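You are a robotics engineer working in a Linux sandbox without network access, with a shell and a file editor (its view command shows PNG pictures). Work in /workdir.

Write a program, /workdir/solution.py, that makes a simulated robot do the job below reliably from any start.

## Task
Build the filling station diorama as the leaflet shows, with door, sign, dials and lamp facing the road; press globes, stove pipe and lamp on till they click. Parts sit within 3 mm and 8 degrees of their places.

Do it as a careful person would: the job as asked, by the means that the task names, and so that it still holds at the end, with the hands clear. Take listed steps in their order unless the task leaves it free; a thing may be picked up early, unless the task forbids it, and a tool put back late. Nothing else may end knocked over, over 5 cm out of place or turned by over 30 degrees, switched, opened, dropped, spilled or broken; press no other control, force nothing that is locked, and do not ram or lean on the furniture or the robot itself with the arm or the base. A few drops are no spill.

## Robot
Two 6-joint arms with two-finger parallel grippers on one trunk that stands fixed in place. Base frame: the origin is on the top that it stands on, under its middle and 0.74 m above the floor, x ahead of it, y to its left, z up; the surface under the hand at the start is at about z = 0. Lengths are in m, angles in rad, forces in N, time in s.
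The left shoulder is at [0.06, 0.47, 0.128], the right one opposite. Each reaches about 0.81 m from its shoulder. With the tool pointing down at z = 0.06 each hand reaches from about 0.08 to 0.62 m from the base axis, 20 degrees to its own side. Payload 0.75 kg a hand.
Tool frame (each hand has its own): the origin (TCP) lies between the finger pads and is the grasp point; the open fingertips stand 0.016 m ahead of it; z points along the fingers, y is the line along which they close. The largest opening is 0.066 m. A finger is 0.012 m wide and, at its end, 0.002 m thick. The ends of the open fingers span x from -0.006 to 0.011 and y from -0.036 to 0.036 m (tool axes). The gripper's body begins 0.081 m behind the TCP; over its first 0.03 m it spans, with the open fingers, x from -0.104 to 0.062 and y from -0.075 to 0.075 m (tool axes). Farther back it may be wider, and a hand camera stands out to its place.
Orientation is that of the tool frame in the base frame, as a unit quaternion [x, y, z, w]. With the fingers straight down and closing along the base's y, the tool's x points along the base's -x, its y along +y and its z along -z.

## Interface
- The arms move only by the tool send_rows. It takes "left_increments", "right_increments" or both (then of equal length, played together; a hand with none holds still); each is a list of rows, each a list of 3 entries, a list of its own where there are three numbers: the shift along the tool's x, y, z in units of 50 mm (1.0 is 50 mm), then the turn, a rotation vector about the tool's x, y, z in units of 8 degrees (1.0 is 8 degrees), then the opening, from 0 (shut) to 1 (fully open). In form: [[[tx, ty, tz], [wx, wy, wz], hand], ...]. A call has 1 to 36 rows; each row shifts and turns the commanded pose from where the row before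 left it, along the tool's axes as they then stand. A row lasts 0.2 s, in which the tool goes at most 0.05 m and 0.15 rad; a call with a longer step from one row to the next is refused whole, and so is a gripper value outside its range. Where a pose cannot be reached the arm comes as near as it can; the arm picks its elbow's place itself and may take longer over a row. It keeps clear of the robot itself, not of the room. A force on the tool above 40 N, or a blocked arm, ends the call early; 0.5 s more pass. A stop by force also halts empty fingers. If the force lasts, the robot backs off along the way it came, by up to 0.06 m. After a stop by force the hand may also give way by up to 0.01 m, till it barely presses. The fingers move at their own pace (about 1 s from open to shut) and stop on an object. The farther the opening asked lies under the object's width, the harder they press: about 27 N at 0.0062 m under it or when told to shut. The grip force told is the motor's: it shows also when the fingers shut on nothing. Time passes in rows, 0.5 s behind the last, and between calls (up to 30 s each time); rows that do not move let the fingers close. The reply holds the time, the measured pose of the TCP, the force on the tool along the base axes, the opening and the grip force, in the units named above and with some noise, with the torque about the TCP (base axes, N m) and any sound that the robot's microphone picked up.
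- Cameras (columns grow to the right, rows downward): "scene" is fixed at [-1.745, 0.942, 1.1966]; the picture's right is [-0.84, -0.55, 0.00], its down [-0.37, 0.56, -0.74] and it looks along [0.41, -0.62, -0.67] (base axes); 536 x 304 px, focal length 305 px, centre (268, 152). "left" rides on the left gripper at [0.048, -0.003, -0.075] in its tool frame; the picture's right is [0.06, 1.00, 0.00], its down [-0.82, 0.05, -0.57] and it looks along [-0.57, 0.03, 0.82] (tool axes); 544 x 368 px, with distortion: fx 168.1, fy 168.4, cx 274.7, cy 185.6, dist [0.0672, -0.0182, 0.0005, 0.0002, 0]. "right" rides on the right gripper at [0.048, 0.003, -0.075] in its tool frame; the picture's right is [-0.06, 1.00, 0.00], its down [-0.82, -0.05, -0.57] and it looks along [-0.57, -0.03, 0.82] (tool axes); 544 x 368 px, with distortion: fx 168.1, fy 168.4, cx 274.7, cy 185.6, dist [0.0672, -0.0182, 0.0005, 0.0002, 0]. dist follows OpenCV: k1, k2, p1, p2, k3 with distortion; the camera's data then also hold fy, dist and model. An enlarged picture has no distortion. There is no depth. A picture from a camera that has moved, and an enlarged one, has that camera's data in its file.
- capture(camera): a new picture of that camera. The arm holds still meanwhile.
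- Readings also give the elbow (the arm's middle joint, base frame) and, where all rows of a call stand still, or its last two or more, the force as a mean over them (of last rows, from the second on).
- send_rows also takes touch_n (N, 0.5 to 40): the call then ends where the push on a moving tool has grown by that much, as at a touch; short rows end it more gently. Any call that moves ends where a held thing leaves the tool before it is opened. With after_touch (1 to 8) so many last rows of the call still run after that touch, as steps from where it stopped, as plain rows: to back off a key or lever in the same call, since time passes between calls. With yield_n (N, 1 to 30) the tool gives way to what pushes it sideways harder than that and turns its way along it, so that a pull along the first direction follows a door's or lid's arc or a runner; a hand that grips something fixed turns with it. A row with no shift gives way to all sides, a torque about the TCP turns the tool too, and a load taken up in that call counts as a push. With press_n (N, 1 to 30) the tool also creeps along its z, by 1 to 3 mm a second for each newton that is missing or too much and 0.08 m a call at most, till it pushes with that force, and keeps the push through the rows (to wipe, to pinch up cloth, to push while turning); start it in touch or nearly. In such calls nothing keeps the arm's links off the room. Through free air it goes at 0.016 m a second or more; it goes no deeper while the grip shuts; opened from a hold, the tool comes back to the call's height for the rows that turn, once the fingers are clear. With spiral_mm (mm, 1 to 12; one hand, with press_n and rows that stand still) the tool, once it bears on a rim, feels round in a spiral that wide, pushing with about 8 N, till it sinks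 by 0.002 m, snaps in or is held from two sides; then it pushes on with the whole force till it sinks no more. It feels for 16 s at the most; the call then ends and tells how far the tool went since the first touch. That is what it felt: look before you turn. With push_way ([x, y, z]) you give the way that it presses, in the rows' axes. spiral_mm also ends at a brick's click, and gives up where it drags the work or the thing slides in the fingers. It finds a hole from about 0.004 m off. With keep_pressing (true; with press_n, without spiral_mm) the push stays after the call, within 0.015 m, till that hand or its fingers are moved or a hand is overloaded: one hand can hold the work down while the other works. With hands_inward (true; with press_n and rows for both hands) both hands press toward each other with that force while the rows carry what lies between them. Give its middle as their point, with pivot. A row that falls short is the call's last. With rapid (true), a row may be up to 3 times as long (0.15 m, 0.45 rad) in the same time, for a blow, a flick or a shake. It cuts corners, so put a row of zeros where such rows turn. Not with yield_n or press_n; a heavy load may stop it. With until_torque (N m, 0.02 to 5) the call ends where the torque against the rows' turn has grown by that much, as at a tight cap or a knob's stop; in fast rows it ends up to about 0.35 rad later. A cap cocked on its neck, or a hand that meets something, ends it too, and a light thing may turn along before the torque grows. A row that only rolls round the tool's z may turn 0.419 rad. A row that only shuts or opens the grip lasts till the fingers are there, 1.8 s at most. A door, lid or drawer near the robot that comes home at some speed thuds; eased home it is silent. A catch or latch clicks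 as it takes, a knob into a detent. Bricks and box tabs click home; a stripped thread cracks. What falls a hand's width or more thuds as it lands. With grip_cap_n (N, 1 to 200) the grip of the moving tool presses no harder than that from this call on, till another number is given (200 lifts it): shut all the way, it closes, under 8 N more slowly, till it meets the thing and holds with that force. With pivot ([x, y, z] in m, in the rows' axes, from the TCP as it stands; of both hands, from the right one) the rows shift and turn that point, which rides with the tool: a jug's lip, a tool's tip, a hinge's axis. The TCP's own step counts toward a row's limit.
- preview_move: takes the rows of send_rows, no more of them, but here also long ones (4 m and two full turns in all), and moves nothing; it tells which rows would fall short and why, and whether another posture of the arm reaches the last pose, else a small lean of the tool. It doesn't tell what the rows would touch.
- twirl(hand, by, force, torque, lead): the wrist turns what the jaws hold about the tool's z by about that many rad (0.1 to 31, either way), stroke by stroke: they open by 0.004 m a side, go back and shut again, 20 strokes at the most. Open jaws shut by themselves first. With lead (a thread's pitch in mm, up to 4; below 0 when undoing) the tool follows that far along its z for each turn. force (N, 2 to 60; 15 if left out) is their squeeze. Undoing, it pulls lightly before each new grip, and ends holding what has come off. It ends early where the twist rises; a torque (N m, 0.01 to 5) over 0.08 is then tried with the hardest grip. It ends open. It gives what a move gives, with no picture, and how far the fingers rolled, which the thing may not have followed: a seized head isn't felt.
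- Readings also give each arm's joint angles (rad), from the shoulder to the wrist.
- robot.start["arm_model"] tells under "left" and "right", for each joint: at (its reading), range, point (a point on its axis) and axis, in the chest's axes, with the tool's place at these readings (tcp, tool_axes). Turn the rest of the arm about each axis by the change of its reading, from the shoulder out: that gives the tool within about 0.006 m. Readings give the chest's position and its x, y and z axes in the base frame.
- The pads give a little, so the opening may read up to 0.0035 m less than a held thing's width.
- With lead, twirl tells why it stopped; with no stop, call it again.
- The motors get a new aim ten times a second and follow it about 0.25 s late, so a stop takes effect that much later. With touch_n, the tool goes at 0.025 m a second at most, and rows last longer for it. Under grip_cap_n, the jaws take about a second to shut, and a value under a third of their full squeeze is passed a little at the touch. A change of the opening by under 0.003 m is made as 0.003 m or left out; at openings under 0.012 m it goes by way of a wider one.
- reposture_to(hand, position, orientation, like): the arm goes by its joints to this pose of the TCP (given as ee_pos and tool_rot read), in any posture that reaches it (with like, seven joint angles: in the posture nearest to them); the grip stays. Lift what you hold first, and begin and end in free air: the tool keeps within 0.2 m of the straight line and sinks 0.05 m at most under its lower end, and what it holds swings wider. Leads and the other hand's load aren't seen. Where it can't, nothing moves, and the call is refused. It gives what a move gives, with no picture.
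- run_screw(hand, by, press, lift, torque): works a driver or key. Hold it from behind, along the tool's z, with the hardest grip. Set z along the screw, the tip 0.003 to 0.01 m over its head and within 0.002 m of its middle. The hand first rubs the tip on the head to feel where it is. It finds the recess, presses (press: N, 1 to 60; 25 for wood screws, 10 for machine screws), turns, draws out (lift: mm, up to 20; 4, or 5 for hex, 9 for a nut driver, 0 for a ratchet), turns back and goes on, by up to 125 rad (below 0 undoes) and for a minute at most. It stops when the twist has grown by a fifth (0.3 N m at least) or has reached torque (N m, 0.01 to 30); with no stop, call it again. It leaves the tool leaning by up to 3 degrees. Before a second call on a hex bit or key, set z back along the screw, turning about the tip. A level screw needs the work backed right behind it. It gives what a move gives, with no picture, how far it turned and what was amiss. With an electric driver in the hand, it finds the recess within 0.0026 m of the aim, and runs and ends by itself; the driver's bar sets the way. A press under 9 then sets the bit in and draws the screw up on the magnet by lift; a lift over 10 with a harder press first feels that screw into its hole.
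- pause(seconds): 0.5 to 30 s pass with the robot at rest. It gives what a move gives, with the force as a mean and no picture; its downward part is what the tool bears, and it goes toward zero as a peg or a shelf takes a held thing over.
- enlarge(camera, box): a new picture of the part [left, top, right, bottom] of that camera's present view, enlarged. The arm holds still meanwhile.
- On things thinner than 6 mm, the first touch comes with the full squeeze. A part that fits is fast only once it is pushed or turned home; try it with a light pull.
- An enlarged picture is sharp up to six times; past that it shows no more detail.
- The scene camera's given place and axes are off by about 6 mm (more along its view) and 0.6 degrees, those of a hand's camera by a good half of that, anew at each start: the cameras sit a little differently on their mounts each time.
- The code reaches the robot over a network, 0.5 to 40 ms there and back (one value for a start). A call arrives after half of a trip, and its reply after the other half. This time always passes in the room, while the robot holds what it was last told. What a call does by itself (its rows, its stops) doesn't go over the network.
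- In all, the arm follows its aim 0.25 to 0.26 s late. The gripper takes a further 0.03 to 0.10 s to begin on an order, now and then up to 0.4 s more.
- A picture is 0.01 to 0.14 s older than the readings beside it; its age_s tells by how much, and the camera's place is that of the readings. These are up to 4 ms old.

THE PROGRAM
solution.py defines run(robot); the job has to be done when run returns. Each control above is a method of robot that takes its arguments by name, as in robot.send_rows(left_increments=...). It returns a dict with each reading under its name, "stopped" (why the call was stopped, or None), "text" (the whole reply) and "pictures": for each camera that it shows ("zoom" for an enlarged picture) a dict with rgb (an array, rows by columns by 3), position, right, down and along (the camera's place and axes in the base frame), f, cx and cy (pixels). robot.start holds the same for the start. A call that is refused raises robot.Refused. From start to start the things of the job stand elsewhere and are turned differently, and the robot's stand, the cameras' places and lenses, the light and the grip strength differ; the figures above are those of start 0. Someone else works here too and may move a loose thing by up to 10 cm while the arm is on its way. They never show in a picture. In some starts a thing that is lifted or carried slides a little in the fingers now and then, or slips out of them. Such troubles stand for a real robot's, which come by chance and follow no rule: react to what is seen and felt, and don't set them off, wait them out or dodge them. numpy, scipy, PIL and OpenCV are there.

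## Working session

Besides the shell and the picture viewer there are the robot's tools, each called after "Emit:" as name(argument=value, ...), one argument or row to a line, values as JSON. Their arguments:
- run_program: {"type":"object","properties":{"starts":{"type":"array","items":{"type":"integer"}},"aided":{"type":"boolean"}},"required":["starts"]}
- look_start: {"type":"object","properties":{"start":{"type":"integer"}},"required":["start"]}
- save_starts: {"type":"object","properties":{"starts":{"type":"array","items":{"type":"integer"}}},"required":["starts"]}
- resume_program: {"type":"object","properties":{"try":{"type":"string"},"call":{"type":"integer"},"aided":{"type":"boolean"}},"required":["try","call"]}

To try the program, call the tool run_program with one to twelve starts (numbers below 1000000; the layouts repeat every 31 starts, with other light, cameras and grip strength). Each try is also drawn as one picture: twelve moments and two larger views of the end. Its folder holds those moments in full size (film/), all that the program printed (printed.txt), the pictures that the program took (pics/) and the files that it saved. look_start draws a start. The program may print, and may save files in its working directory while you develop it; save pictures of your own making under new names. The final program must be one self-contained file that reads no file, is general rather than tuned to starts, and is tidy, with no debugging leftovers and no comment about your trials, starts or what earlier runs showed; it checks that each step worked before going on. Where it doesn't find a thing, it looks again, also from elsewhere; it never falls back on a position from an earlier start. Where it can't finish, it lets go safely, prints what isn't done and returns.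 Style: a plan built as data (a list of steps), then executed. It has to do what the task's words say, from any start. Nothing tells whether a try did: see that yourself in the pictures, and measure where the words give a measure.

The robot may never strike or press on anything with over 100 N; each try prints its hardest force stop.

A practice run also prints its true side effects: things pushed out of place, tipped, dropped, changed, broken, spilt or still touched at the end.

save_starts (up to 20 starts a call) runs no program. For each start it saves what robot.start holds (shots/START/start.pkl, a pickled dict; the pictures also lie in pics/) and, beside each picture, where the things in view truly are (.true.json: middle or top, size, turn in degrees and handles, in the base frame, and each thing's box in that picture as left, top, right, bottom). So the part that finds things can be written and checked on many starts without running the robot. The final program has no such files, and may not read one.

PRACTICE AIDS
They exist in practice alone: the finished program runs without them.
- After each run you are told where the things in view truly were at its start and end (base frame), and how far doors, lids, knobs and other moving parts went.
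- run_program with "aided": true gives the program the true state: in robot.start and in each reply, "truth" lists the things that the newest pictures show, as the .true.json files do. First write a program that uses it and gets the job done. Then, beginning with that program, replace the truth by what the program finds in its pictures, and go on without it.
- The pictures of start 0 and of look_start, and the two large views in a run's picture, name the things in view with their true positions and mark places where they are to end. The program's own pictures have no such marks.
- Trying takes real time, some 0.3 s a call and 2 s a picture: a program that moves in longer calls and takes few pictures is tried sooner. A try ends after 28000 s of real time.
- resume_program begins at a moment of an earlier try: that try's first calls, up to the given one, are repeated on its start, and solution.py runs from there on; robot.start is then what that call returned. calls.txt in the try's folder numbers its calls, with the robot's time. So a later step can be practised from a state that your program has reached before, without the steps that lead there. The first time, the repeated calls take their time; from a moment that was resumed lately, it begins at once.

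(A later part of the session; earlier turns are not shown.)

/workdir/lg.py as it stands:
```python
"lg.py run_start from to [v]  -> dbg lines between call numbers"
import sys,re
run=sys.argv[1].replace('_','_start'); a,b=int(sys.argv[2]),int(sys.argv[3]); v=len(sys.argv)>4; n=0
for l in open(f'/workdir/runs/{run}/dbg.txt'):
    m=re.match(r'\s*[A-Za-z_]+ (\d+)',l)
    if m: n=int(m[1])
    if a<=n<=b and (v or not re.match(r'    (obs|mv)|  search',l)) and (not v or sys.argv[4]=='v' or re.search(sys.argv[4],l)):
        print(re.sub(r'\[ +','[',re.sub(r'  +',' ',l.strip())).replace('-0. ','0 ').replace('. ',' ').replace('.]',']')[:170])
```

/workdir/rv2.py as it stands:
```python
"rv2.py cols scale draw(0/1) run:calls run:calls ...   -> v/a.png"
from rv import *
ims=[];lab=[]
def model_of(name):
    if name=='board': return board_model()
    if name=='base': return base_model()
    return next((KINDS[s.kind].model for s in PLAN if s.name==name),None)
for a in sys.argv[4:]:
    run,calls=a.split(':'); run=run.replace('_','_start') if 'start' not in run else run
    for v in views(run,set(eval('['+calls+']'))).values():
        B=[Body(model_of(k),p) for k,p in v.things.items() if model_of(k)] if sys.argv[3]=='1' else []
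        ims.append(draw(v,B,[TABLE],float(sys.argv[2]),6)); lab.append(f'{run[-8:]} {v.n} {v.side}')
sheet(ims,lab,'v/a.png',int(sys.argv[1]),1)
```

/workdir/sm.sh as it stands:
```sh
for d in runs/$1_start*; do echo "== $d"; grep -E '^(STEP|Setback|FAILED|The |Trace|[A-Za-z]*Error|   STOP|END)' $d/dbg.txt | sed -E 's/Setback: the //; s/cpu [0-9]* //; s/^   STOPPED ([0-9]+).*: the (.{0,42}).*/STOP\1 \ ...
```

Emit:
run_program(
  starts=[110,111,112,113,114,115,116,117,118,119],
)

```text
start 110: the program ran to its end; ended at 1084 s after 689 calls; force stops 0; side effects: none; picture: runs/034_start110/film.png
truly, at the start (base frame, m): shop counter middle [0.248, 0.279, 0.024], turned -107.0 degrees; brick back wall middle [0.477, 0.311, 0.047], turned -90.0 degrees; brick side wall middle [0.405, 0.336, 0.047], turned -90.0 degrees; brick side wall middle [0.333, 0.336, 0.047], turned -90.0 degrees; shop front middle [0.345, 0.216, 0.047], turned 0.0 degrees; flat roof middle [0.473, -0.238, 0.02], turned -87.0 degrees; garage sign middle [0.477, 0.201, 0.024], turned -90.0 degrees; pump island middle [0.36, -0.254, 0.019], turned 86.0 degrees; red petrol pump middle [0.222, -0.204, 0.04], turned 117.0 degrees; yellow petrol pump middle [0.307, -0.242, 0.04], turned -128.0 degrees; oil drum middle [0.344, -0.354, 0.025], turned 161.0 degrees; picket fence middle [0.247, 0.196, 0.029], turned -90.0 degrees; stove pipe middle [0.218, -0.409, 0.008], turned -96.0 degrees; pump globe middle [0.433, 0.212, 0.018], turned -105.0 degrees; pump globe middle [0.343, 0.161, 0.018], turned 121.0 degrees; diorama base middle [0.375, -0.009, 0.059], turned -90.0 degrees
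truly, at the end (base frame, m): shop counter middle [0.418, 0.056, 0.04], turned 90.0 degrees; brick side wall middle [0.416, 0.106, 0.063], turned 179.0 degrees; brick side wall middle [0.416, 0.006, 0.063], turned 179.0 degrees; shop front middle [0.385, 0.056, 0.063], turned -90.0 degrees; flat roof middle [0.416, 0.056, 0.112], turned -90.0 degrees; garage sign middle [0.385, 0.056, 0.125], turned -90.0 degrees; pump island middle [0.328, -0.064, 0.035], turned 90.0 degrees; red petrol pump middle [0.329, -0.041, 0.067], turned -90.0 degrees; yellow petrol pump middle [0.328, -0.087, 0.067], turned -90.0 degrees; oil drum middle [0.42, -0.041, 0.041], turned 0.0 degrees; picket fence middle [0.451, -0.089, 0.045], turned -90.0 degrees; stove pipe middle [0.436, 0.016, 0.129], turned 83.0 degrees; pump globe middle [0.329, -0.041, 0.104], turned 87.0 degrees; pump globe middle [0.328, -0.087, 0.104], turned 103.0 degrees; street lamp middle [0.386, -0.127, 0.078], turned -90.0 degrees
missing []

start 111: the program ran to its end; ended at 1025 s after 663 calls; force stops 0; side effects: none; picture: runs/034_start111/film.png
truly, at the start (base frame, m): shop counter middle [0.205, 0.194, 0.024], turned 88.0 degrees; brick back wall middle [0.427, 0.211, 0.047], turned -90.0 degrees; brick side wall middle [0.355, 0.236, 0.047], turned -90.0 degrees; brick side wall middle [0.283, 0.236, 0.047], turned -90.0 degrees; shop front middle [0.295, 0.116, 0.047], turned 0.0 degrees; flat roof middle [0.373, -0.393, 0.02], turned -95.0 degrees; garage sign middle [0.427, 0.101, 0.024], turned -90.0 degrees; pump island middle [0.197, -0.303, 0.019], turned 175.0 degrees; red petrol pump middle [0.184, -0.218, 0.04], turned -11.0 degrees; yellow petrol pump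 middle [0.179, -0.257, 0.04], turned -84.0 degrees; oil drum middle [0.241, -0.463, 0.025], turned -74.0 degrees; picket fence middle [0.197, 0.096, 0.029], turned -90.0 degrees; stove pipe middle [0.294, -0.416, 0.017], turned 117.0 degrees; street lamp middle [0.288, -0.478, 0.018], turned -82.0 degrees; diorama base middle [0.325, -0.109, 0.059], turned -90.0 degrees; blue project board middle [0.315, -0.109, 0.01], turned -90.0 degrees
truly, at the end (base frame, m): brick side wall middle [0.365, 0.007, 0.063], turned -180.0 degrees; brick side wall middle [0.365, -0.093, 0.063], turned 0.0 degrees; shop front middle [0.334, -0.043, 0.063], turned -90.0 degrees; flat roof middle [0.366, -0.043, 0.112], turned -89.0 degrees; garage sign middle [0.334, -0.044, 0.125], turned -89.0 degrees; pump island middle [0.279, -0.163, 0.035], turned 90.0 degrees; red petrol pump middle [0.279, -0.14, 0.067], turned -90.0 degrees; yellow petrol pump middle [0.279, -0.186, 0.067], turned -89.0 degrees; oil drum middle [0.371, -0.14, 0.041], turned -132.0 degrees; picket fence middle [0.401, -0.188, 0.045], turned -90.0 degrees; stove pipe middle [0.386, -0.083, 0.129], turned 61.0 degrees; pump globe middle [0.279, -0.186, 0.104], turned -14.0 degrees; pump globe middle [0.279, -0.14, 0.104], turned -130.0 degrees; street lamp middle [0.337, -0.226, 0.078], turned -91.0 degrees; diorama base middle [0.325, -0.108, 0.059], turned -90.0 degrees; blue project board middle [0.315, -0.109, 0.01], turned -90.0 degrees
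missing []

start 112: the program ran to its end; ended at 1118 s after 717 calls; force stops 0; side effects: none; picture: runs/034_start112/film.png
truly, at the start (base frame, m): shop counter middle [0.205, 0.334, 0.021], turned 174.0 degrees; brick back wall middle [0.477, 0.311, 0.047], turned -90.0 degrees; brick side wall middle [0.405, 0.336, 0.047], turned -90.0 degrees; brick side wall middle [0.333, 0.336, 0.047], turned -90.0 degrees; shop front middle [0.345, 0.216, 0.047], turned 0.0 degrees; flat roof middle [0.435, -0.286, 0.02], turned -1.0 degrees; garage sign middle [0.477, 0.201, 0.024], turned -90.0 degrees; pump island middle [0.317, -0.179, 0.019], turned 178.0 degrees; red petrol pump middle [0.244, -0.098, 0.04], turned -18.0 degrees; yellow petrol pump middle [0.281, -0.236, 0.04], turned 63.0 degrees; oil drum middle [0.311, -0.366, 0.025], turned 129.0 degrees; picket fence middle [0.247, 0.196, 0.029], turned -90.0 degrees; stove pipe middle [0.429, -0.354, 0.017], turned 24.0 degrees; pump globe middle [0.225, -0.201, 0.018], turned -110.0 degrees; pump globe middle [0.325, 0.168, 0.018], turned -162.0 degrees; street lamp middle [0.225, -0.387, 0.009], turned 59.0 degrees
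truly, at the end (base frame, m): shop counter middle [0.419, 0.056, 0.04], turned 90.0 degrees; brick side wall middle [0.416, 0.106, 0.063], turned -180.0 degrees; brick side wall middle [0.416, 0.006, 0.063], turned -180.0 degrees; shop front middle [0.385, 0.056, 0.063], turned -90.0 degrees; flat roof middle [0.417, 0.056, 0.112], turned -90.0 degrees; garage sign middle [0.386, 0.055, 0.125], turned -90.0 degrees; pump island middle [0.329, -0.064, 0.035], turned -90.0 degrees; red petrol pump middle [0.328, -0.041, 0.067], turned -90.0 degrees; yellow petrol pump middle [0.329, -0.087, 0.067], turned -90.0 degrees; oil drum middle [0.421, -0.041, 0.041], turned -14.0 degrees; picket fence middle [0.451, -0.089, 0.045], turned -90.0 degrees; stove pipe middle [0.436, 0.016, 0.129], turned 109.0 degrees; pump globe middle [0.328, -0.041, 0.104], turned -138.0 degrees; pump globe middle [0.329, -0.087, 0.104], turned -2.0 degrees; street lamp middle [0.386, -0.127, 0.078], turned -90.0 degrees
missing []

start 113: the program ran to its end; ended at 1106 s after 732 calls; force stops 0; side effects: none; picture: runs/034_start113/film.png
truly, at the start (base frame, m): shop counter middle [0.366, 0.267, 0.024], turned -85.0 degrees; brick back wall middle [0.477, 0.261, 0.047], turned -90.0 degrees; brick side wall middle [0.405, 0.286, 0.047], turned -90.0 degrees; brick side wall middle [0.333, 0.286, 0.047], turned -90.0 degrees; shop front middle [0.345, 0.166, 0.047], turned 0.0 degrees; flat roof middle [0.457, -0.309, 0.02], turned -88.0 degrees; garage sign middle [0.477, 0.151, 0.024], turned -90.0 degrees; pump island middle [0.36, -0.304, 0.019], turned 86.0 degrees; red petrol pump middle [0.256, -0.242, 0.04], turned 130.0 degrees; yellow petrol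 pump middle [0.259, -0.155, 0.04], turned -177.0 degrees; picket fence middle [0.247, 0.146, 0.029], turned -90.0 degrees; stove pipe middle [0.334, -0.39, 0.017], turned 37.0 degrees; street lamp middle [0.425, -0.458, 0.014], turned 8.0 degrees; diorama base middle [0.375, -0.059, 0.059], turned -90.0 degrees; blue project board middle [0.365, -0.059, 0.01], turned -90.0 degrees; diorama leaflet middle [0.64, -0.045, 0.133], turned -90.0 degrees
truly, at the end (base frame, m): brick side wall middle [0.416, 0.057, 0.063], turned 180.0 degrees; brick side wall middle [0.416, -0.044, 0.063], turned 180.0 degrees; shop front middle [0.385, 0.006, 0.063], turned -90.0 degrees; flat roof middle [0.416, 0.007, 0.112], turned -90.0 degrees; garage sign middle [0.385, 0.007, 0.125], turned -90.0 degrees; pump island middle [0.329, -0.114, 0.035], turned -90.0 degrees; red petrol pump middle [0.329, -0.09, 0.067], turned -90.0 degrees; yellow petrol pump middle [0.33, -0.136, 0.067], turned -90.0 degrees; oil drum middle [0.421, -0.091, 0.041], turned 49.0 degrees; picket fence middle [0.451, -0.138, 0.045], turned -90.0 degrees; stove pipe middle [0.436, -0.033, 0.129], turned 178.0 degrees; pump globe middle [0.33, -0.136, 0.104], turned -13.0 degrees; pump globe middle [0.329, -0.09, 0.104], turned 31.0 degrees; street lamp middle [0.387, -0.177, 0.078], turned -90.0 degrees; diorama base middle [0.375, -0.059, 0.059], turned -90.0 degrees; blue project board middle [0.365, -0.059, 0.01], turned -90.0 degrees
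missing []

start 114: the program ran to its end; ended at 1216 s after 777 calls; force stops 0; side effects: none; picture: runs/034_start114/film.png
truly, at the start (base frame, m): shop counter middle [0.203, 0.363, 0.024], turned 133.0 degrees; brick back wall middle [0.427, 0.311, 0.047], turned -90.0 degrees; brick side wall middle [0.355, 0.336, 0.047], turned -90.0 degrees; brick side wall middle [0.283, 0.336, 0.047], turned -90.0 degrees; shop front middle [0.295, 0.216, 0.047], turned 0.0 degrees; flat roof middle [0.407, -0.259, 0.02], turned -88.0 degrees; garage sign middle [0.427, 0.201, 0.024], turned -90.0 degrees; pump island middle [0.31, -0.254, 0.019], turned 86.0 degrees; yellow petrol pump middle [0.194, -0.183, 0.04], turned -20.0 degrees; oil drum middle [0.376, -0.368, 0.025], turned 3.0 degrees; picket fence middle [0.197, 0.196, 0.029], turned -90.0 degrees; stove pipe middle [0.173, -0.381, 0.017], turned 33.0 degrees; pump globe middle [0.199, -0.223, 0.018], turned 153.0 degrees; street lamp middle [0.429, -0.368, 0.017], turned 140.0 degrees; diorama base middle [0.325, -0.009, 0.059], turned -90.0 degrees; blue project board middle [0.315, -0.009, 0.01], turned -90.0 degrees
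truly, at the end (base frame, m): brick side wall middle [0.366, 0.006, 0.063], turned 180.0 degrees; brick side wall middle [0.366, 0.106, 0.063], turned 0.0 degrees; shop front middle [0.335, 0.057, 0.063], turned -90.0 degrees; flat roof middle [0.366, 0.056, 0.112], turned -90.0 degrees; garage sign middle [0.336, 0.056, 0.125], turned -90.0 degrees; pump island middle [0.279, -0.064, 0.035], turned 90.0 degrees; red petrol pump middle [0.279, -0.041, 0.067], turned -90.0 degrees; yellow petrol pump middle [0.279, -0.086, 0.067], turned -89.0 degrees; oil drum middle [0.371, -0.041, 0.041], turned -164.0 degrees; picket fence middle [0.401, -0.089, 0.045], turned -90.0 degrees; stove pipe middle [0.386, 0.016, 0.129], turned 123.0 degrees; pump globe middle [0.279, -0.041, 0.104], turned 136.0 degrees; pump globe middle [0.279, -0.086, 0.104], turned -126.0 degrees; street lamp middle [0.337, -0.126, 0.078], turned -91.0 degrees
missing []

start 115: the program ran to its end; ended at 1006 s after 643 calls; force stops 0; side effects: none; picture: runs/034_start115/film.png
truly, at the start (base frame, m): shop counter middle [0.225, 0.331, 0.024], turned -151.0 degrees; brick back wall middle [0.427, 0.311, 0.047], turned -90.0 degrees; brick side wall middle [0.355, 0.336, 0.047], turned -90.0 degrees; brick side wall middle [0.283, 0.336, 0.047], turned -90.0 degrees; shop front middle [0.295, 0.216, 0.047], turned 0.0 degrees; flat roof middle [0.407, -0.259, 0.02], turned -88.0 degrees; garage sign middle [0.427, 0.201, 0.024], turned -90.0 degrees; pump island middle [0.31, -0.254, 0.019], turned 86.0 degrees; red petrol pump middle [0.128, -0.23, 0.009], turned 79.0 degrees; yellow petrol pump middle [0.253, -0.237, 0.04], turned -89.0 degrees; oil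 drum middle [0.177, -0.348, 0.025], turned 66.0 degrees; picket fence middle [0.197, 0.196, 0.029], turned -90.0 degrees; stove pipe middle [0.444, -0.372, 0.017], turned 86.0 degrees; pump globe middle [0.169, 0.126, 0.018], turned -35.0 degrees; pump globe middle [0.212, -0.187, 0.018], turned 68.0 degrees; street lamp middle [0.262, -0.319, 0.017], turned 178.0 degrees
truly, at the end (base frame, m): brick side wall middle [0.367, 0.006, 0.063], turned -180.0 degrees; shop front middle [0.335, 0.056, 0.063], turned -90.0 degrees; flat roof middle [0.367, 0.056, 0.112], turned -90.0 degrees; garage sign middle [0.336, 0.057, 0.125], turned -90.0 degrees; pump island middle [0.28, -0.064, 0.035], turned 90.0 degrees; red petrol pump middle [0.28, -0.041, 0.067], turned -90.0 degrees; yellow petrol pump middle [0.28, -0.087, 0.067], turned -89.0 degrees; oil drum middle [0.371, -0.041, 0.041], turned -62.0 degrees; picket fence middle [0.401, -0.089, 0.045], turned -90.0 degrees; stove pipe middle [0.387, 0.016, 0.129], turned 83.0 degrees; pump globe middle [0.28, -0.087, 0.104], turned 96.0 degrees; pump globe middle [0.28, -0.041, 0.104], turned 48.0 degrees; street lamp middle [0.337, -0.127, 0.078], turned -91.0 degrees
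missing []

start 116: the program ran to its end; ended at 1175 s after 756 calls; force stops 0; side effects: none; picture: runs/034_start116/film.png
truly, at the start (base frame, m): shop counter middle [0.216, 0.279, 0.024], turned -116.0 degrees; brick back wall middle [0.477, 0.211, 0.047], turned -90.0 degrees; brick side wall middle [0.405, 0.236, 0.047], turned -90.0 degrees; brick side wall middle [0.333, 0.236, 0.047], turned -90.0 degrees; shop front middle [0.345, 0.116, 0.047], turned 0.0 degrees; flat roof middle [0.457, -0.359, 0.02], turned -88.0 degrees; garage sign middle [0.477, 0.101, 0.024], turned -90.0 degrees; pump island middle [0.342, -0.32, 0.019], turned 132.0 degrees; red petrol pump middle [0.267, -0.324, 0.04], turned -8.0 degrees; yellow petrol pump middle [0.171, -0.162, 0.011], turned -34.0 degrees; oil drum middle [0.251, -0.497, 0.025], turned 162.0 degrees; picket fence middle [0.247, 0.096, 0.029], turned -90.0 degrees; stove pipe middle [0.289, -0.47, 0.017], turned -173.0 degrees; pump globe middle [0.197, -0.302, 0.013], turned 83.0 degrees; pump globe middle [0.225, -0.352, 0.018], turned 162.0 degrees; street lamp middle [0.367, -0.414, 0.017], turned -28.0 degrees
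truly, at the end (base frame, m): brick side wall middle [0.416, -0.094, 0.063], turned 0.0 degrees; shop front middle [0.386, -0.044, 0.063], turned -90.0 degrees; flat roof middle [0.417, -0.044, 0.112], turned -90.0 degrees; garage sign middle [0.386, -0.044, 0.125], turned -90.0 degrees; pump island middle [0.329, -0.164, 0.035], turned 90.0 degrees; red petrol pump middle [0.329, -0.141, 0.067], turned -90.0 degrees; yellow petrol pump middle [0.329, -0.187, 0.067], turned -90.0 degrees; oil drum middle [0.421, -0.141, 0.041], turned 41.0 degrees; picket fence middle [0.451, -0.188, 0.045], turned -90.0 degrees; stove pipe middle [0.437, -0.084, 0.129], turned 175.0 degrees; pump globe middle [0.329, -0.187, 0.104], turned 158.0 degrees; pump globe middle [0.329, -0.141, 0.104], turned 45.0 degrees; street lamp middle [0.387, -0.227, 0.078], turned -90.0 degrees; diorama base middle [0.375, -0.109, 0.059], turned -90.0 degrees; blue project board middle [0.365, -0.109, 0.01], turned -90.0 degrees
missing []

start 117: the program ran to its end; ended at 1412 s after 893 calls; force stops 0; side effects: none; picture: runs/034_start117/film.png
truly, at the start (base frame, m): shop counter middle [0.154, 0.297, 0.021], turned 130.0 degrees; brick back wall middle [0.427, 0.311, 0.047], turned -90.0 degrees; brick side wall middle [0.355, 0.336, 0.047], turned -90.0 degrees; brick side wall middle [0.283, 0.336, 0.047], turned -90.0 degrees; shop front middle [0.295, 0.216, 0.047], turned 0.0 degrees; flat roof middle [0.407, -0.259, 0.02], turned -88.0 degrees; garage sign middle [0.427, 0.201, 0.024], turned -90.0 degrees; pump island middle [0.31, -0.254, 0.019], turned 86.0 degrees; red petrol pump middle [0.187, -0.256, 0.04], turned -53.0 degrees; yellow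 petrol pump middle [0.191, -0.086, 0.04], turned 44.0 degrees; oil drum middle [0.171, -0.39, 0.025], turned -31.0 degrees; picket fence middle [0.197, 0.196, 0.029], turned -90.0 degrees; pump globe middle [0.193, 0.129, 0.018], turned 9.0 degrees; street lamp middle [0.316, -0.377, 0.013], turned -21.0 degrees; diorama base middle [0.325, -0.009, 0.059], turned -90.0 degrees; blue project board middle [0.315, -0.009, 0.01], turned -90.0 degrees
truly, at the end (base frame, m): shop counter middle [0.368, 0.052, 0.04], turned 89.0 degrees; brick back wall middle [0.396, 0.052, 0.063], turned 89.0 degrees; brick side wall middle [0.364, 0.002, 0.063], turned 179.0 degrees; shop front middle [0.334, 0.053, 0.063], turned -91.0 degrees; flat roof middle [0.364, 0.053, 0.112], turned -91.0 degrees; garage sign middle [0.334, 0.054, 0.125], turned -91.0 degrees; pump island middle [0.275, -0.066, 0.035], turned 89.0 degrees; red petrol pump middle [0.276, -0.043, 0.067], turned -92.0 degrees; yellow petrol pump middle [0.275, -0.089, 0.067], turned -91.0 degrees; oil drum middle [0.182, -0.387, 0.025], turned -38.0 degrees; picket fence middle [0.396, -0.093, 0.045], turned -92.0 degrees; stove pipe middle [0.383, 0.012, 0.129], turned -143.0 degrees; pump globe middle [0.276, -0.043, 0.104], turned 34.0 degrees; pump globe middle [0.275, -0.089, 0.104], turned -98.0 degrees; street lamp middle [0.331, -0.13, 0.078], turned -91.0 degrees; diorama base middle [0.322, -0.012, 0.059], turned -91.0 degrees
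missing ['oil drum']

start 118: the program ran to its end; ended at 1103 s after 670 calls; force stops 0; side effects: none; picture: runs/034_start118/film.png
truly, at the start (base frame, m): shop counter middle [0.203, 0.239, 0.024], turned -27.0 degrees; brick back wall middle [0.427, 0.261, 0.047], turned -90.0 degrees; brick side wall middle [0.355, 0.286, 0.047], turned -90.0 degrees; brick side wall middle [0.283, 0.286, 0.047], turned -90.0 degrees; shop front middle [0.295, 0.166, 0.047], turned 0.0 degrees; flat roof middle [0.407, -0.309, 0.02], turned -88.0 degrees; garage sign middle [0.427, 0.151, 0.024], turned -90.0 degrees; pump island middle [0.304, -0.292, 0.019], turned -50.0 degrees; oil drum middle [0.19, -0.439, 0.025], turned -54.0 degrees; picket fence middle [0.197, 0.146, 0.029], turned -90.0 degrees; street lamp middle [0.264, -0.439, 0.017], turned 99.0 degrees; diorama base middle [0.325, -0.059, 0.059], turned -90.0 degrees; blue project board middle [0.315, -0.059, 0.01], turned -90.0 degrees; diorama leaflet middle [0.598, -0.075, 0.133], turned -89.0 degrees
truly, at the end (base frame, m): shop counter middle [0.369, 0.006, 0.04], turned 90.0 degrees; brick side wall middle [0.367, -0.044, 0.063], turned -180.0 degrees; shop front middle [0.335, 0.006, 0.063], turned -90.0 degrees; flat roof middle [0.366, 0.006, 0.112], turned -90.0 degrees; garage sign middle [0.335, 0.006, 0.125], turned -90.0 degrees; pump island middle [0.28, -0.114, 0.035], turned 90.0 degrees; red petrol pump middle [0.28, -0.091, 0.067], turned -90.0 degrees; yellow petrol pump middle [0.28, -0.137, 0.067], turned -90.0 degrees; oil drum middle [0.371, -0.09, 0.041], turned -139.0 degrees; picket fence middle [0.402, -0.138, 0.045], turned -90.0 degrees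; stove pipe middle [0.387, -0.034, 0.129], turned 82.0 degrees; pump globe middle [0.28, -0.091, 0.104], turned 58.0 degrees; pump globe middle [0.28, -0.137, 0.104], turned 89.0 degrees; street lamp middle [0.337, -0.177, 0.078], turned -90.0 degrees; diorama base middle [0.325, -0.059, 0.059], turned -90.0 degrees; blue project board middle [0.315, -0.059, 0.01], turned -90.0 degrees
missing []

start 119: the program ran to its end; ended at 1095 s after 691 calls; force stops 0; side effects: none; picture: runs/034_start119/film.png
truly, at the start (base frame, m): shop counter middle [0.232, 0.395, 0.021], turned -72.0 degrees; brick back wall middle [0.427, 0.311, 0.047], turned -90.0 degrees; brick side wall middle [0.355, 0.336, 0.047], turned -90.0 degrees; brick side wall middle [0.283, 0.336, 0.047], turned -90.0 degrees; shop front middle [0.295, 0.216, 0.047], turned 0.0 degrees; flat roof middle [0.158, -0.274, 0.019], turned -178.0 degrees; garage sign middle [0.427, 0.201, 0.024], turned -90.0 degrees; pump island middle [0.395, -0.271, 0.019], turned -49.0 degrees; red petrol pump middle [0.262, -0.258, 0.04], turned 163.0 degrees; oil drum middle [0.447, -0.449, 0.012], turned -4.0 degrees; picket fence middle [0.197, 0.196, 0.029], turned -90.0 degrees; stove pipe middle [0.325, -0.426, 0.008], turned 101.0 degrees; street lamp middle [0.376, -0.36, 0.017], turned -125.0 degrees; diorama base middle [0.325, -0.009, 0.059], turned -90.0 degrees; blue project board middle [0.315, -0.009, 0.01], turned -90.0 degrees; diorama leaflet middle [0.584, 0.016, 0.133], turned -89.0 degrees
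truly, at the end (base frame, m): brick side wall middle [0.366, 0.006, 0.063], turned 179.0 degrees; brick side wall middle [0.366, 0.107, 0.063], turned 0.0 degrees; shop front middle [0.335, 0.056, 0.063], turned -90.0 degrees; flat roof middle [0.367, 0.057, 0.112], turned -90.0 degrees; garage sign middle [0.336, 0.056, 0.125], turned -90.0 degrees; pump island middle [0.279, -0.064, 0.035], turned -90.0 degrees; red petrol pump middle [0.28, -0.041, 0.067], turned -90.0 degrees; yellow petrol pump middle [0.279, -0.087, 0.067], turned -90.0 degrees; oil drum middle [0.371, -0.041, 0.041], turned -138.0 degrees; picket fence middle [0.401, -0.088, 0.045], turned -90.0 degrees; stove pipe middle [0.387, 0.017, 0.129], turned -53.0 degrees; pump globe middle [0.28, -0.041, 0.104], turned 126.0 degrees; pump globe middle [0.279, -0.087, 0.104], turned 105.0 degrees; street lamp middle [0.337, -0.127, 0.078], turned -88.0 degrees
missing []
```

```bash
cd /workdir && bash sm.sh 034 | grep -v END | grep -v '^$' | cut -c1-400; grep -n -E 'STEP' runs/034_start117/dbg.txt | cut -c1-80
```

```text
== runs/034_start110
== runs/034_start111
 281 stove pipe|STOP295 held thing left the tool; the commanded po|right arm did not get there: stopped in row 6 (right hand): 
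== runs/034_start112
== runs/034_start113
== runs/034_start114
== runs/034_start115
 254 stove pipe|stove pipe is not where it was thought to be.
== runs/034_start116
== runs/034_start117
 328 oil drum|oil drum has caught on its seat.|oil drum has turned in the fingers.|oil drum has caught on its seat.|oil drum has caught on its seat.|oil drum has caught on its seat.|oil drum does not go in.|FAILED oil drum
== runs/034_start118
== runs/034_start119
38:STEP 37 t39 cpu 53 counter
98:STEP 68 t124 cpu 58 left side wall
173:STEP 105 t183 cpu 63 right side wall
248:STEP 141 t238 cpu 68 back wall
327:STEP 182 t298 cpu 73 shop front
413:STEP 224 t373 cpu 79 roof
480:STEP 260 t425 cpu 84 stove pipe
552:STEP 294 t476 cpu 90 sign
625:STEP 328 t528 cpu 96 oil drum
1127:STEP 596 t921 cpu 139 fence
1189:STEP 627 t970 cpu 146 pump island
1257:STEP 661 t1019 cpu 153 red pump
1346:STEP 704 t1085 cpu 159 yellow pump
1420:STEP 738 t1136 cpu 166 lamp
1561:STEP 816 t1290 cpu 223 red pump's globe
1640:STEP 853 t1342 cpu 231 yellow pump's globe
```

```bash
cd /workdir && python lg.py 034_117 329 450 | cut -c1-150 | head -150
```

```text
grip 331 t542 66.0 -> 65.5 F 0.1 moved [0.1 -0.7 0.8 0 0.1 0.2]
weigh oil drum 0.50 -> 0.50
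confirm 333 t548 oil drum 0.55/0.44/0.78 0.56/0.44/0.78 moved [0.2 -0.7 0.7 -0.6 -0.3 1.1]
weigh oil drum 0.50 -> 1.00
confirm 335 t550 oil drum 0.55/0.44/0.79 0.67/0.38/0.94 0.56/0.46/0.79 0.67/0.37/0.94 moved [-0.6 0.3 0.2 -0.5 0.7 -0.1]
grip 341 t556 0.0 -> 21.4 F 33.3 moved [-0.2 0.2 -0.2 0.2 -0.1 -0.3]
regain 343 t558 oil drum sup 0.77 sh 0.88 n 36 moved [-0.1 0 -0.1 0 -0.1 0 ]
weigh oil drum 0.50 -> 1.50
regain 346 t565 oil drum sup 0.41 sh 0.95 n 41 moved [0.1 0 0.2 -0.1 0.1 0 ]
weigh oil drum 0.50 -> 2.00
watch 346 t565 True offset [-0.7 -1 33.7 -0.1 0.1 0 ] sd [1.29 1.81 0.87 3.36 2.44 1.59]
stand_by 347 t573 left az 149 out 129 up 53
regain 348 t573 oil drum sup 0.57 sh 0.85 n 64 moved [-0.1 -0.5 -1.5 -1.3 0.6 0.3]
watch 348 t573 True offset [0.2 -2.3 29.2 -0.9 -1.4 0 ] sd [0.54 0.36 0.26 0.69 1 1.74]
regain 350 t575 oil drum sup 0.46 sh 0.78 n 73 moved [-0.2 0 -0.2 -0.1 -0.2 0.1]
watch 350 t575 True offset [0.2 0.6 16.2 0.3 -0.3 0 ] sd [0.6 0.39 0.32 0.61 0.83 2.12]
regain 351 t575 oil drum sup 0.37 sh 0.97 n 66 moved [0.6 -2.1 3.1 -11.4 -2.4 -0.8]
weigh oil drum 0.50 -> 2.50
watch 351 t575 True offset [6.1 2.1 19.1 2.5 -11.8 0 ] sd [0.64 0.4 0.98 0.71 1.18 2.75]
peck 356 t581 False offset [-1.7 0.9 10.3 0.3 0.6 0 ] sd
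peck 358 t584 False offset [-1.8 1 9.7 -0.1 0.6 0 ] sd
peck 363 t588 False offset [-1.3 0.1 9.7 -0.3 0.5 0 ] sd
peck 368 t593 False offset [-2 0.5 10 -0.1 0.7 0 ] sd
bear 370 t594 [0 0 0] read [3.4 3.5 -0.5] moved [0.2 0.7 1.6 0.3 -0.1 0.3]
regain 371 t594 oil drum sup 0.41 sh 0.81 n 77 moved [-1 2.2 -1.6 1.8 0.1 0.4]
watch 371 t594 True offset [-4.7 -0.9 12 0.1 2.2 0 ] sd [1.02 0.61 0.56 0.75 0.89 3.46]
regain 372 t594 oil drum sup 0.35 sh 0.97 n 65 moved [-1 2.8 4.3 15.4 4.8 1.6]
weigh oil drum 0.50 -> 3.00
watch 372 t594 True offset [-12.4 -2.8 15.8 -4.9 17.6 0 ] sd [0.76 0.42 0.98 0.63 1.31 3.49]
Setback: the oil drum has caught on its seat.
regain 377 t606 oil drum sup 0.38 sh 0.95 n 59 moved [0 0 0 0 0 -0]
weigh oil drum 0.50 -> 3.50
watch 377 t606 True offset [-0.2 -0.2 30.3 -0.2 -0.1 0 ] sd [1.19 0.37 0.93 0.66 2.23 3.43]
stand_by 378 t615 left az 150 out 130 up 51
regain 379 t615 oil drum sup 0.44 sh 0.74 n 86 moved [0.8 -4.6 -0.9 -14 -5.4 0.5]
weigh oil drum 0.50 -> 4.00
watch 379 t615 True offset [7.2 2.3 29.1 5.3 -14.1 0 ] sd [0.83 0.52 0.44 0.79 1.43 4.5 ]
Setback: the oil drum has turned in the fingers.
regain 384 t631 oil drum sup 0.68 sh 0.93 n 39 moved [-0.2 0.3 0.2 -0.4 -0.4 -1.2]
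weigh oil drum 0.50 -> 4.50
bear 389 t637 [0 0 0] read [0.6 0 -1.8] moved [-0.2 0 -0.1 -0.1 0 0.1]
grip 390 t638 32.6 -> 32.3 F 0.0 moved [-0.1 0.1 0 0 0 0.1]
plan 391 t640 oil drum right 5.0 tilt 24 az -170 cam up > tilt 24 az 105 cam up final [0 0 24] w24 d6
weigh oil drum 0.50 -> 5.00
confirm 393 t644 oil drum 0.52/0.45/0.80 0.53/0.50/0.82 moved [0.1 0 1.8 0.6 0.1 0 ]
weigh oil drum 0.50 -> 5.50
confirm 395 t646 oil drum 0.52/0.45/0.81 0.64/0.36/0.95 0.53/0.47/0.82 0.63/0.36/0.95 moved [-0.7 0.3 -0.1 -0.9 1.2 -0.1]
grip 401 t652 0.0 -> 21.4 F 33.5 moved [0.3 0.1 0.4 0.1 0 0 ]
regain 403 t654 oil drum sup 0.83 sh 0.96 n 33 moved [-0.2 0 -0.1 0 -0.2 0 ]
weigh oil drum 0.50 -> 6.00
regain 406 t660 oil drum sup 0.44 sh 0.97 n 38 moved [0.1 -0.1 0.1 -0.1 0.1 0.1]
weigh oil drum 0.50 -> 6.50
watch 406 t660 True offset [-1 -0.3 35.2 0.2 0 0 ] sd [1.28 1.82 0.88 3.39 2.44 1.6 ]
stand_by 407 t668 left az 149 out 128 up 53
regain 408 t668 oil drum sup 0.49 sh 0.79 n 66 moved [-0.1 -0.6 -1.8 -1.6 0.5 0.3]
watch 408 t668 True offset [0.3 -1.8 31.2 -0.5 -1.8 0 ] sd [0.53 0.35 0.26 0.68 0.98 1.76]
regain 410 t670 oil drum sup 0.47 sh 0.78 n 80 moved [0 0.1 0 0 -0.4 -0.1]
watch 410 t670 True offset [-2 0.7 15.7 0.6 -0.1 0 ] sd [0.62 0.41 0.34 0.62 0.8 2.14]
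regain 411 t670 oil drum sup 0.33 sh 0.97 n 52 moved [-0.1 1.1 2.5 4.4 1.4 0.6]
weigh oil drum 0.50 -> 7.00
watch 411 t670 True offset [-4.3 0.4 18 -0.9 4.4 0 ] sd [0.72 0.39 1 0.73 1.3 2.91]
peck 413 t674 False offset [-0.6 1.1 10.4 0.4 0.6 0 ] sd
peck 415 t676 False offset [-1 0.9 10.2 0.5 0.5 0 ] sd
peck 417 t679 True offset [-1.9 -1.2 4.5 0.1 0.3 0 ] sd
bear 420 t682 [0 0 0] read [1.9 2.2 -0.9] moved [0 0 0.1 -0.2 0 -0.4]
regain 421 t682 oil drum sup 0.42 sh 0.77 n 99 moved [-0.2 -0.9 -1.9 -3.5 -2.1 -0.3]
weigh oil drum 0.50 -> 7.50
watch 421 t682 True offset [-0.3 -0.5 0.9 2.2 -3.3 0 ] sd [0.87 0.54 0.55 0.67 0.9 3.44]
regain 422 t682 oil drum sup 0.47 sh 0.97 n 56 moved [0.6 -1.6 3.4 -11.3 -2.5 -1.7]
weigh oil drum 0.50 -> 8.00
watch 422 t682 True offset [5.3 1.6 4 4.4 -14.8 0 ] sd [0.69 0.59 1.12 1.05 1.27 4.03]
slide_home 422 t682 X offset [5.3 1.6 4 4.4 -14.8 0 ] sd
Setback: the oil drum has caught on its seat.
regain 427 t693 oil drum sup 0.39 sh 0.95 n 70 moved [0 0 -0.1 -0.3 0.2 -0.4]
weigh oil drum 0.50 -> 8.50
watch 427 t693 True offset [0.6 0.5 32.1 -0.3 -0.7 0 ] sd [0.83 0.71 0.91 1.32 1.6 3.81]
stand_by 428 t701 left az 150 out 130 up 49
regain 429 t701 oil drum sup 0.53 sh 0.82 n 54 moved [-1.1 3 -2.3 12.1 2.1 -1.4]
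watch 429 t701 True offset [-5.1 -0.8 30.8 -2.2 11.6 0 ] sd [0.82 0.5 0.4 0.91 1.35 5.04]
regain 431 t703 oil drum sup 0.40 sh 0.78 n 90 moved [-0.4 0.3 0.2 -0.2 -0.1 -0.5]
watch 431 t703 True offset [-0.2 -1.5 12.5 0 0 0 ] sd [0.91 0.55 0.51 0.63 0.8 5.36]
regain 432 t703 oil drum sup 0.38 sh 0.97 n 65 moved [0.9 -1.3 3.7 -11.7 -2.1 -2.8]
weigh oil drum 0.50 -> 9.00
watch 432 t703 True offset [5.2 0.4 16 1.8 -11.8 0 ] sd [0.7 0.57 1.01 0.99 1.11 4.89]
peck 437 t710 False offset [-2.4 0.4 11.2 0 0.8 0 ] sd
peck 442 t715 False offset [-2.9 0.8 9.9 0 0.8 0 ] sd
peck 447 t719 False offset [-1.6 1.1 10 0 0.7 0 ] sd
peck 449 t721 False offset [-2.6 0.3 9.9 0.4 0.7 0 ] sd
```

```bash
cd /workdir && python lg.py 034_111 282 345 | cut -c1-200 | head -60
```

```text
confirm 284 t437 stove pipe 0.71/0.64/0.90 0.71/0.64/0.91 moved [-1 -0.1 -0.3 -0.2 0.4 0.4]
confirm 286 t439 stove pipe 0.72/0.64/0.91 0.61/0.69/0.86 0.71/0.64/0.91 0.61/0.69/0.86 moved [0.5 0.4 -0.2 -0.3 0.5 0 ]
grip 292 t445 0.0 -> 12.2 F 26.6 moved [0.8 -0.2 0.4 0.1 0.2 0 ]
regain 294 t446 stove pipe sup 0.65 sh 0.95 n 64 moved [-0.2 -0.3 0.3 -1.1 2 0 ]
STOPPED 295 send_rows stopped in row 6 (right hand): the held thing left the tool; the commanded pose is now the measured one
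Setback: the right arm did not get there: stopped in row 6 (right hand): the held thing left the tool; the commanded pose is now the measured one.
grip 296 t450 25.6 -> 25.8 F 0.2 moved [0 0 0 0 0 -0.1]
seek 305 t458 stove pipe 1.06 [277 -428 17]
plan 305 t458 stove pipe right 8.9 tilt 34 az -169 cam up > tilt 54 az -14 cam lo final [0 0 17] w14 d12
confirm 307 t464 stove pipe 0.59/0.64/0.89 0.59/0.65/0.88 moved [0.9 0.9 0.2 0.2 -0.7 -0.5]
confirm 309 t466 stove pipe 0.58/0.66/0.89 0.70/0.68/0.91 0.58/0.67/0.89 0.70/0.68/0.90 moved [0.5 -0.2 -0.5 -0.1 0.8 0.2]
grip 315 t472 0.0 -> 13.3 F 25.6 moved [0.1 3 0.3 -0.7 0.2 0 ]
regain 317 t474 stove pipe sup 0.72 sh 0.94 n 73 moved [1.3 0 0.2 0.2 1.5 -0.6]
regain 320 t480 stove pipe sup 0.52 sh 0.97 n 42 moved [-0.1 0 0.1 0 0.1 -0.1]
watch 320 t480 True offset [0.4 2.6 33.4 -0.2 -0.2 0 ] sd [1.06 0.39 0.26 0.79 1.86 2.06]
stand_by 321 t486 left az 74 out 132 up 47
regain 322 t486 stove pipe sup 0.82 sh 0.92 n 41 moved [-1.3 0.3 0.2 -0.2 -0.4 -0.1]
watch 322 t486 True offset [-0.7 1.9 33.4 0.3 -0.3 0 ] sd [0.26 0.3 0.2 0.7 0.48 2.49]
regain 324 t488 stove pipe sup 0.82 sh 0.92 n 51 moved [0.2 -0.2 -0.4 -0.3 0.1 -0.3]
watch 324 t488 True offset [0.9 0.6 12.5 0.1 -0.6 0 ] sd [0.23 0.44 0.27 0.8 0.39 3.02]
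regain 325 t488 stove pipe sup 0.50 sh 0.96 n 57 moved [0 0 0 0.3 0 0.2]
watch 325 t488 True offset [0.6 0.6 12.5 0.1 -0.3 0 ] sd [0.21 0.21 0.15 0.47 0.43 3.56]
peck 330 t493 True offset [-0.8 0.9 3 0.1 -0.1 0 ] sd
slide_home 332 t494 True offset [-1.4 0.8 1 0.2 0.1 0 ] sd
faces_right 332 t494 True offset [-1.4 0.8 1 0.2 0.1 0 ] sd
bear 333 t495 [0 0 -6] read [-0.5 1.2 10.3] moved [0 -0.1 -0.1 0 0 -0.2]
bear 334 t496 [0 0 -9] read [-0.8 1.4 15.2] moved [0 0 -0.3 -0.1 -0.1 0.2]
SOUND 335 snap
bear 335 t498 [0 0 -12] read [-2.8 -7.7 16 ] moved [-0.2 -0.4 -1.2 0.1 0.1 0.2]
press 335 t498 None offset [-0.8 0.6 -0.6 0.2 0 0 ] sd
bear 336 t499 [0 0 0] read [-1.6 -2.9 -1.1] moved [0 0.1 -0.1 -0.1 0 -0.1]
grip 337 t500 25.5 -> 25.5 F 0.1 moved [0 0.2 -0.2 -0.1 0 0.1]
check 339 t502 None offset [0 -0.1 0 0 0 0 ] sd
STEP 339 t502 cpu 97 sign
plan 339 t502 sign left 6.2 tilt 18 az -90 cam up > tilt 18 az -89 cam up final [0 0 21] w5 d12
grip 342 t514 66.0 -> 65.3 F 0.0 moved [0.3 0.4 0 0 0 0 ]
weigh sign 1.20 -> 2.84
confirm 345 t524 sign 0.44/0.29/0.87 0.52/0.26/0.83 0.35/0.19/0.61 moved [0.9 -0.8 0 -0.1 -0.4 0.1]
```

```bash
cd /workdir && python rv2.py 3 1.0 1 034_117:346,348,350,351,371,372,377,379,422
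```

```text
(no output)
```

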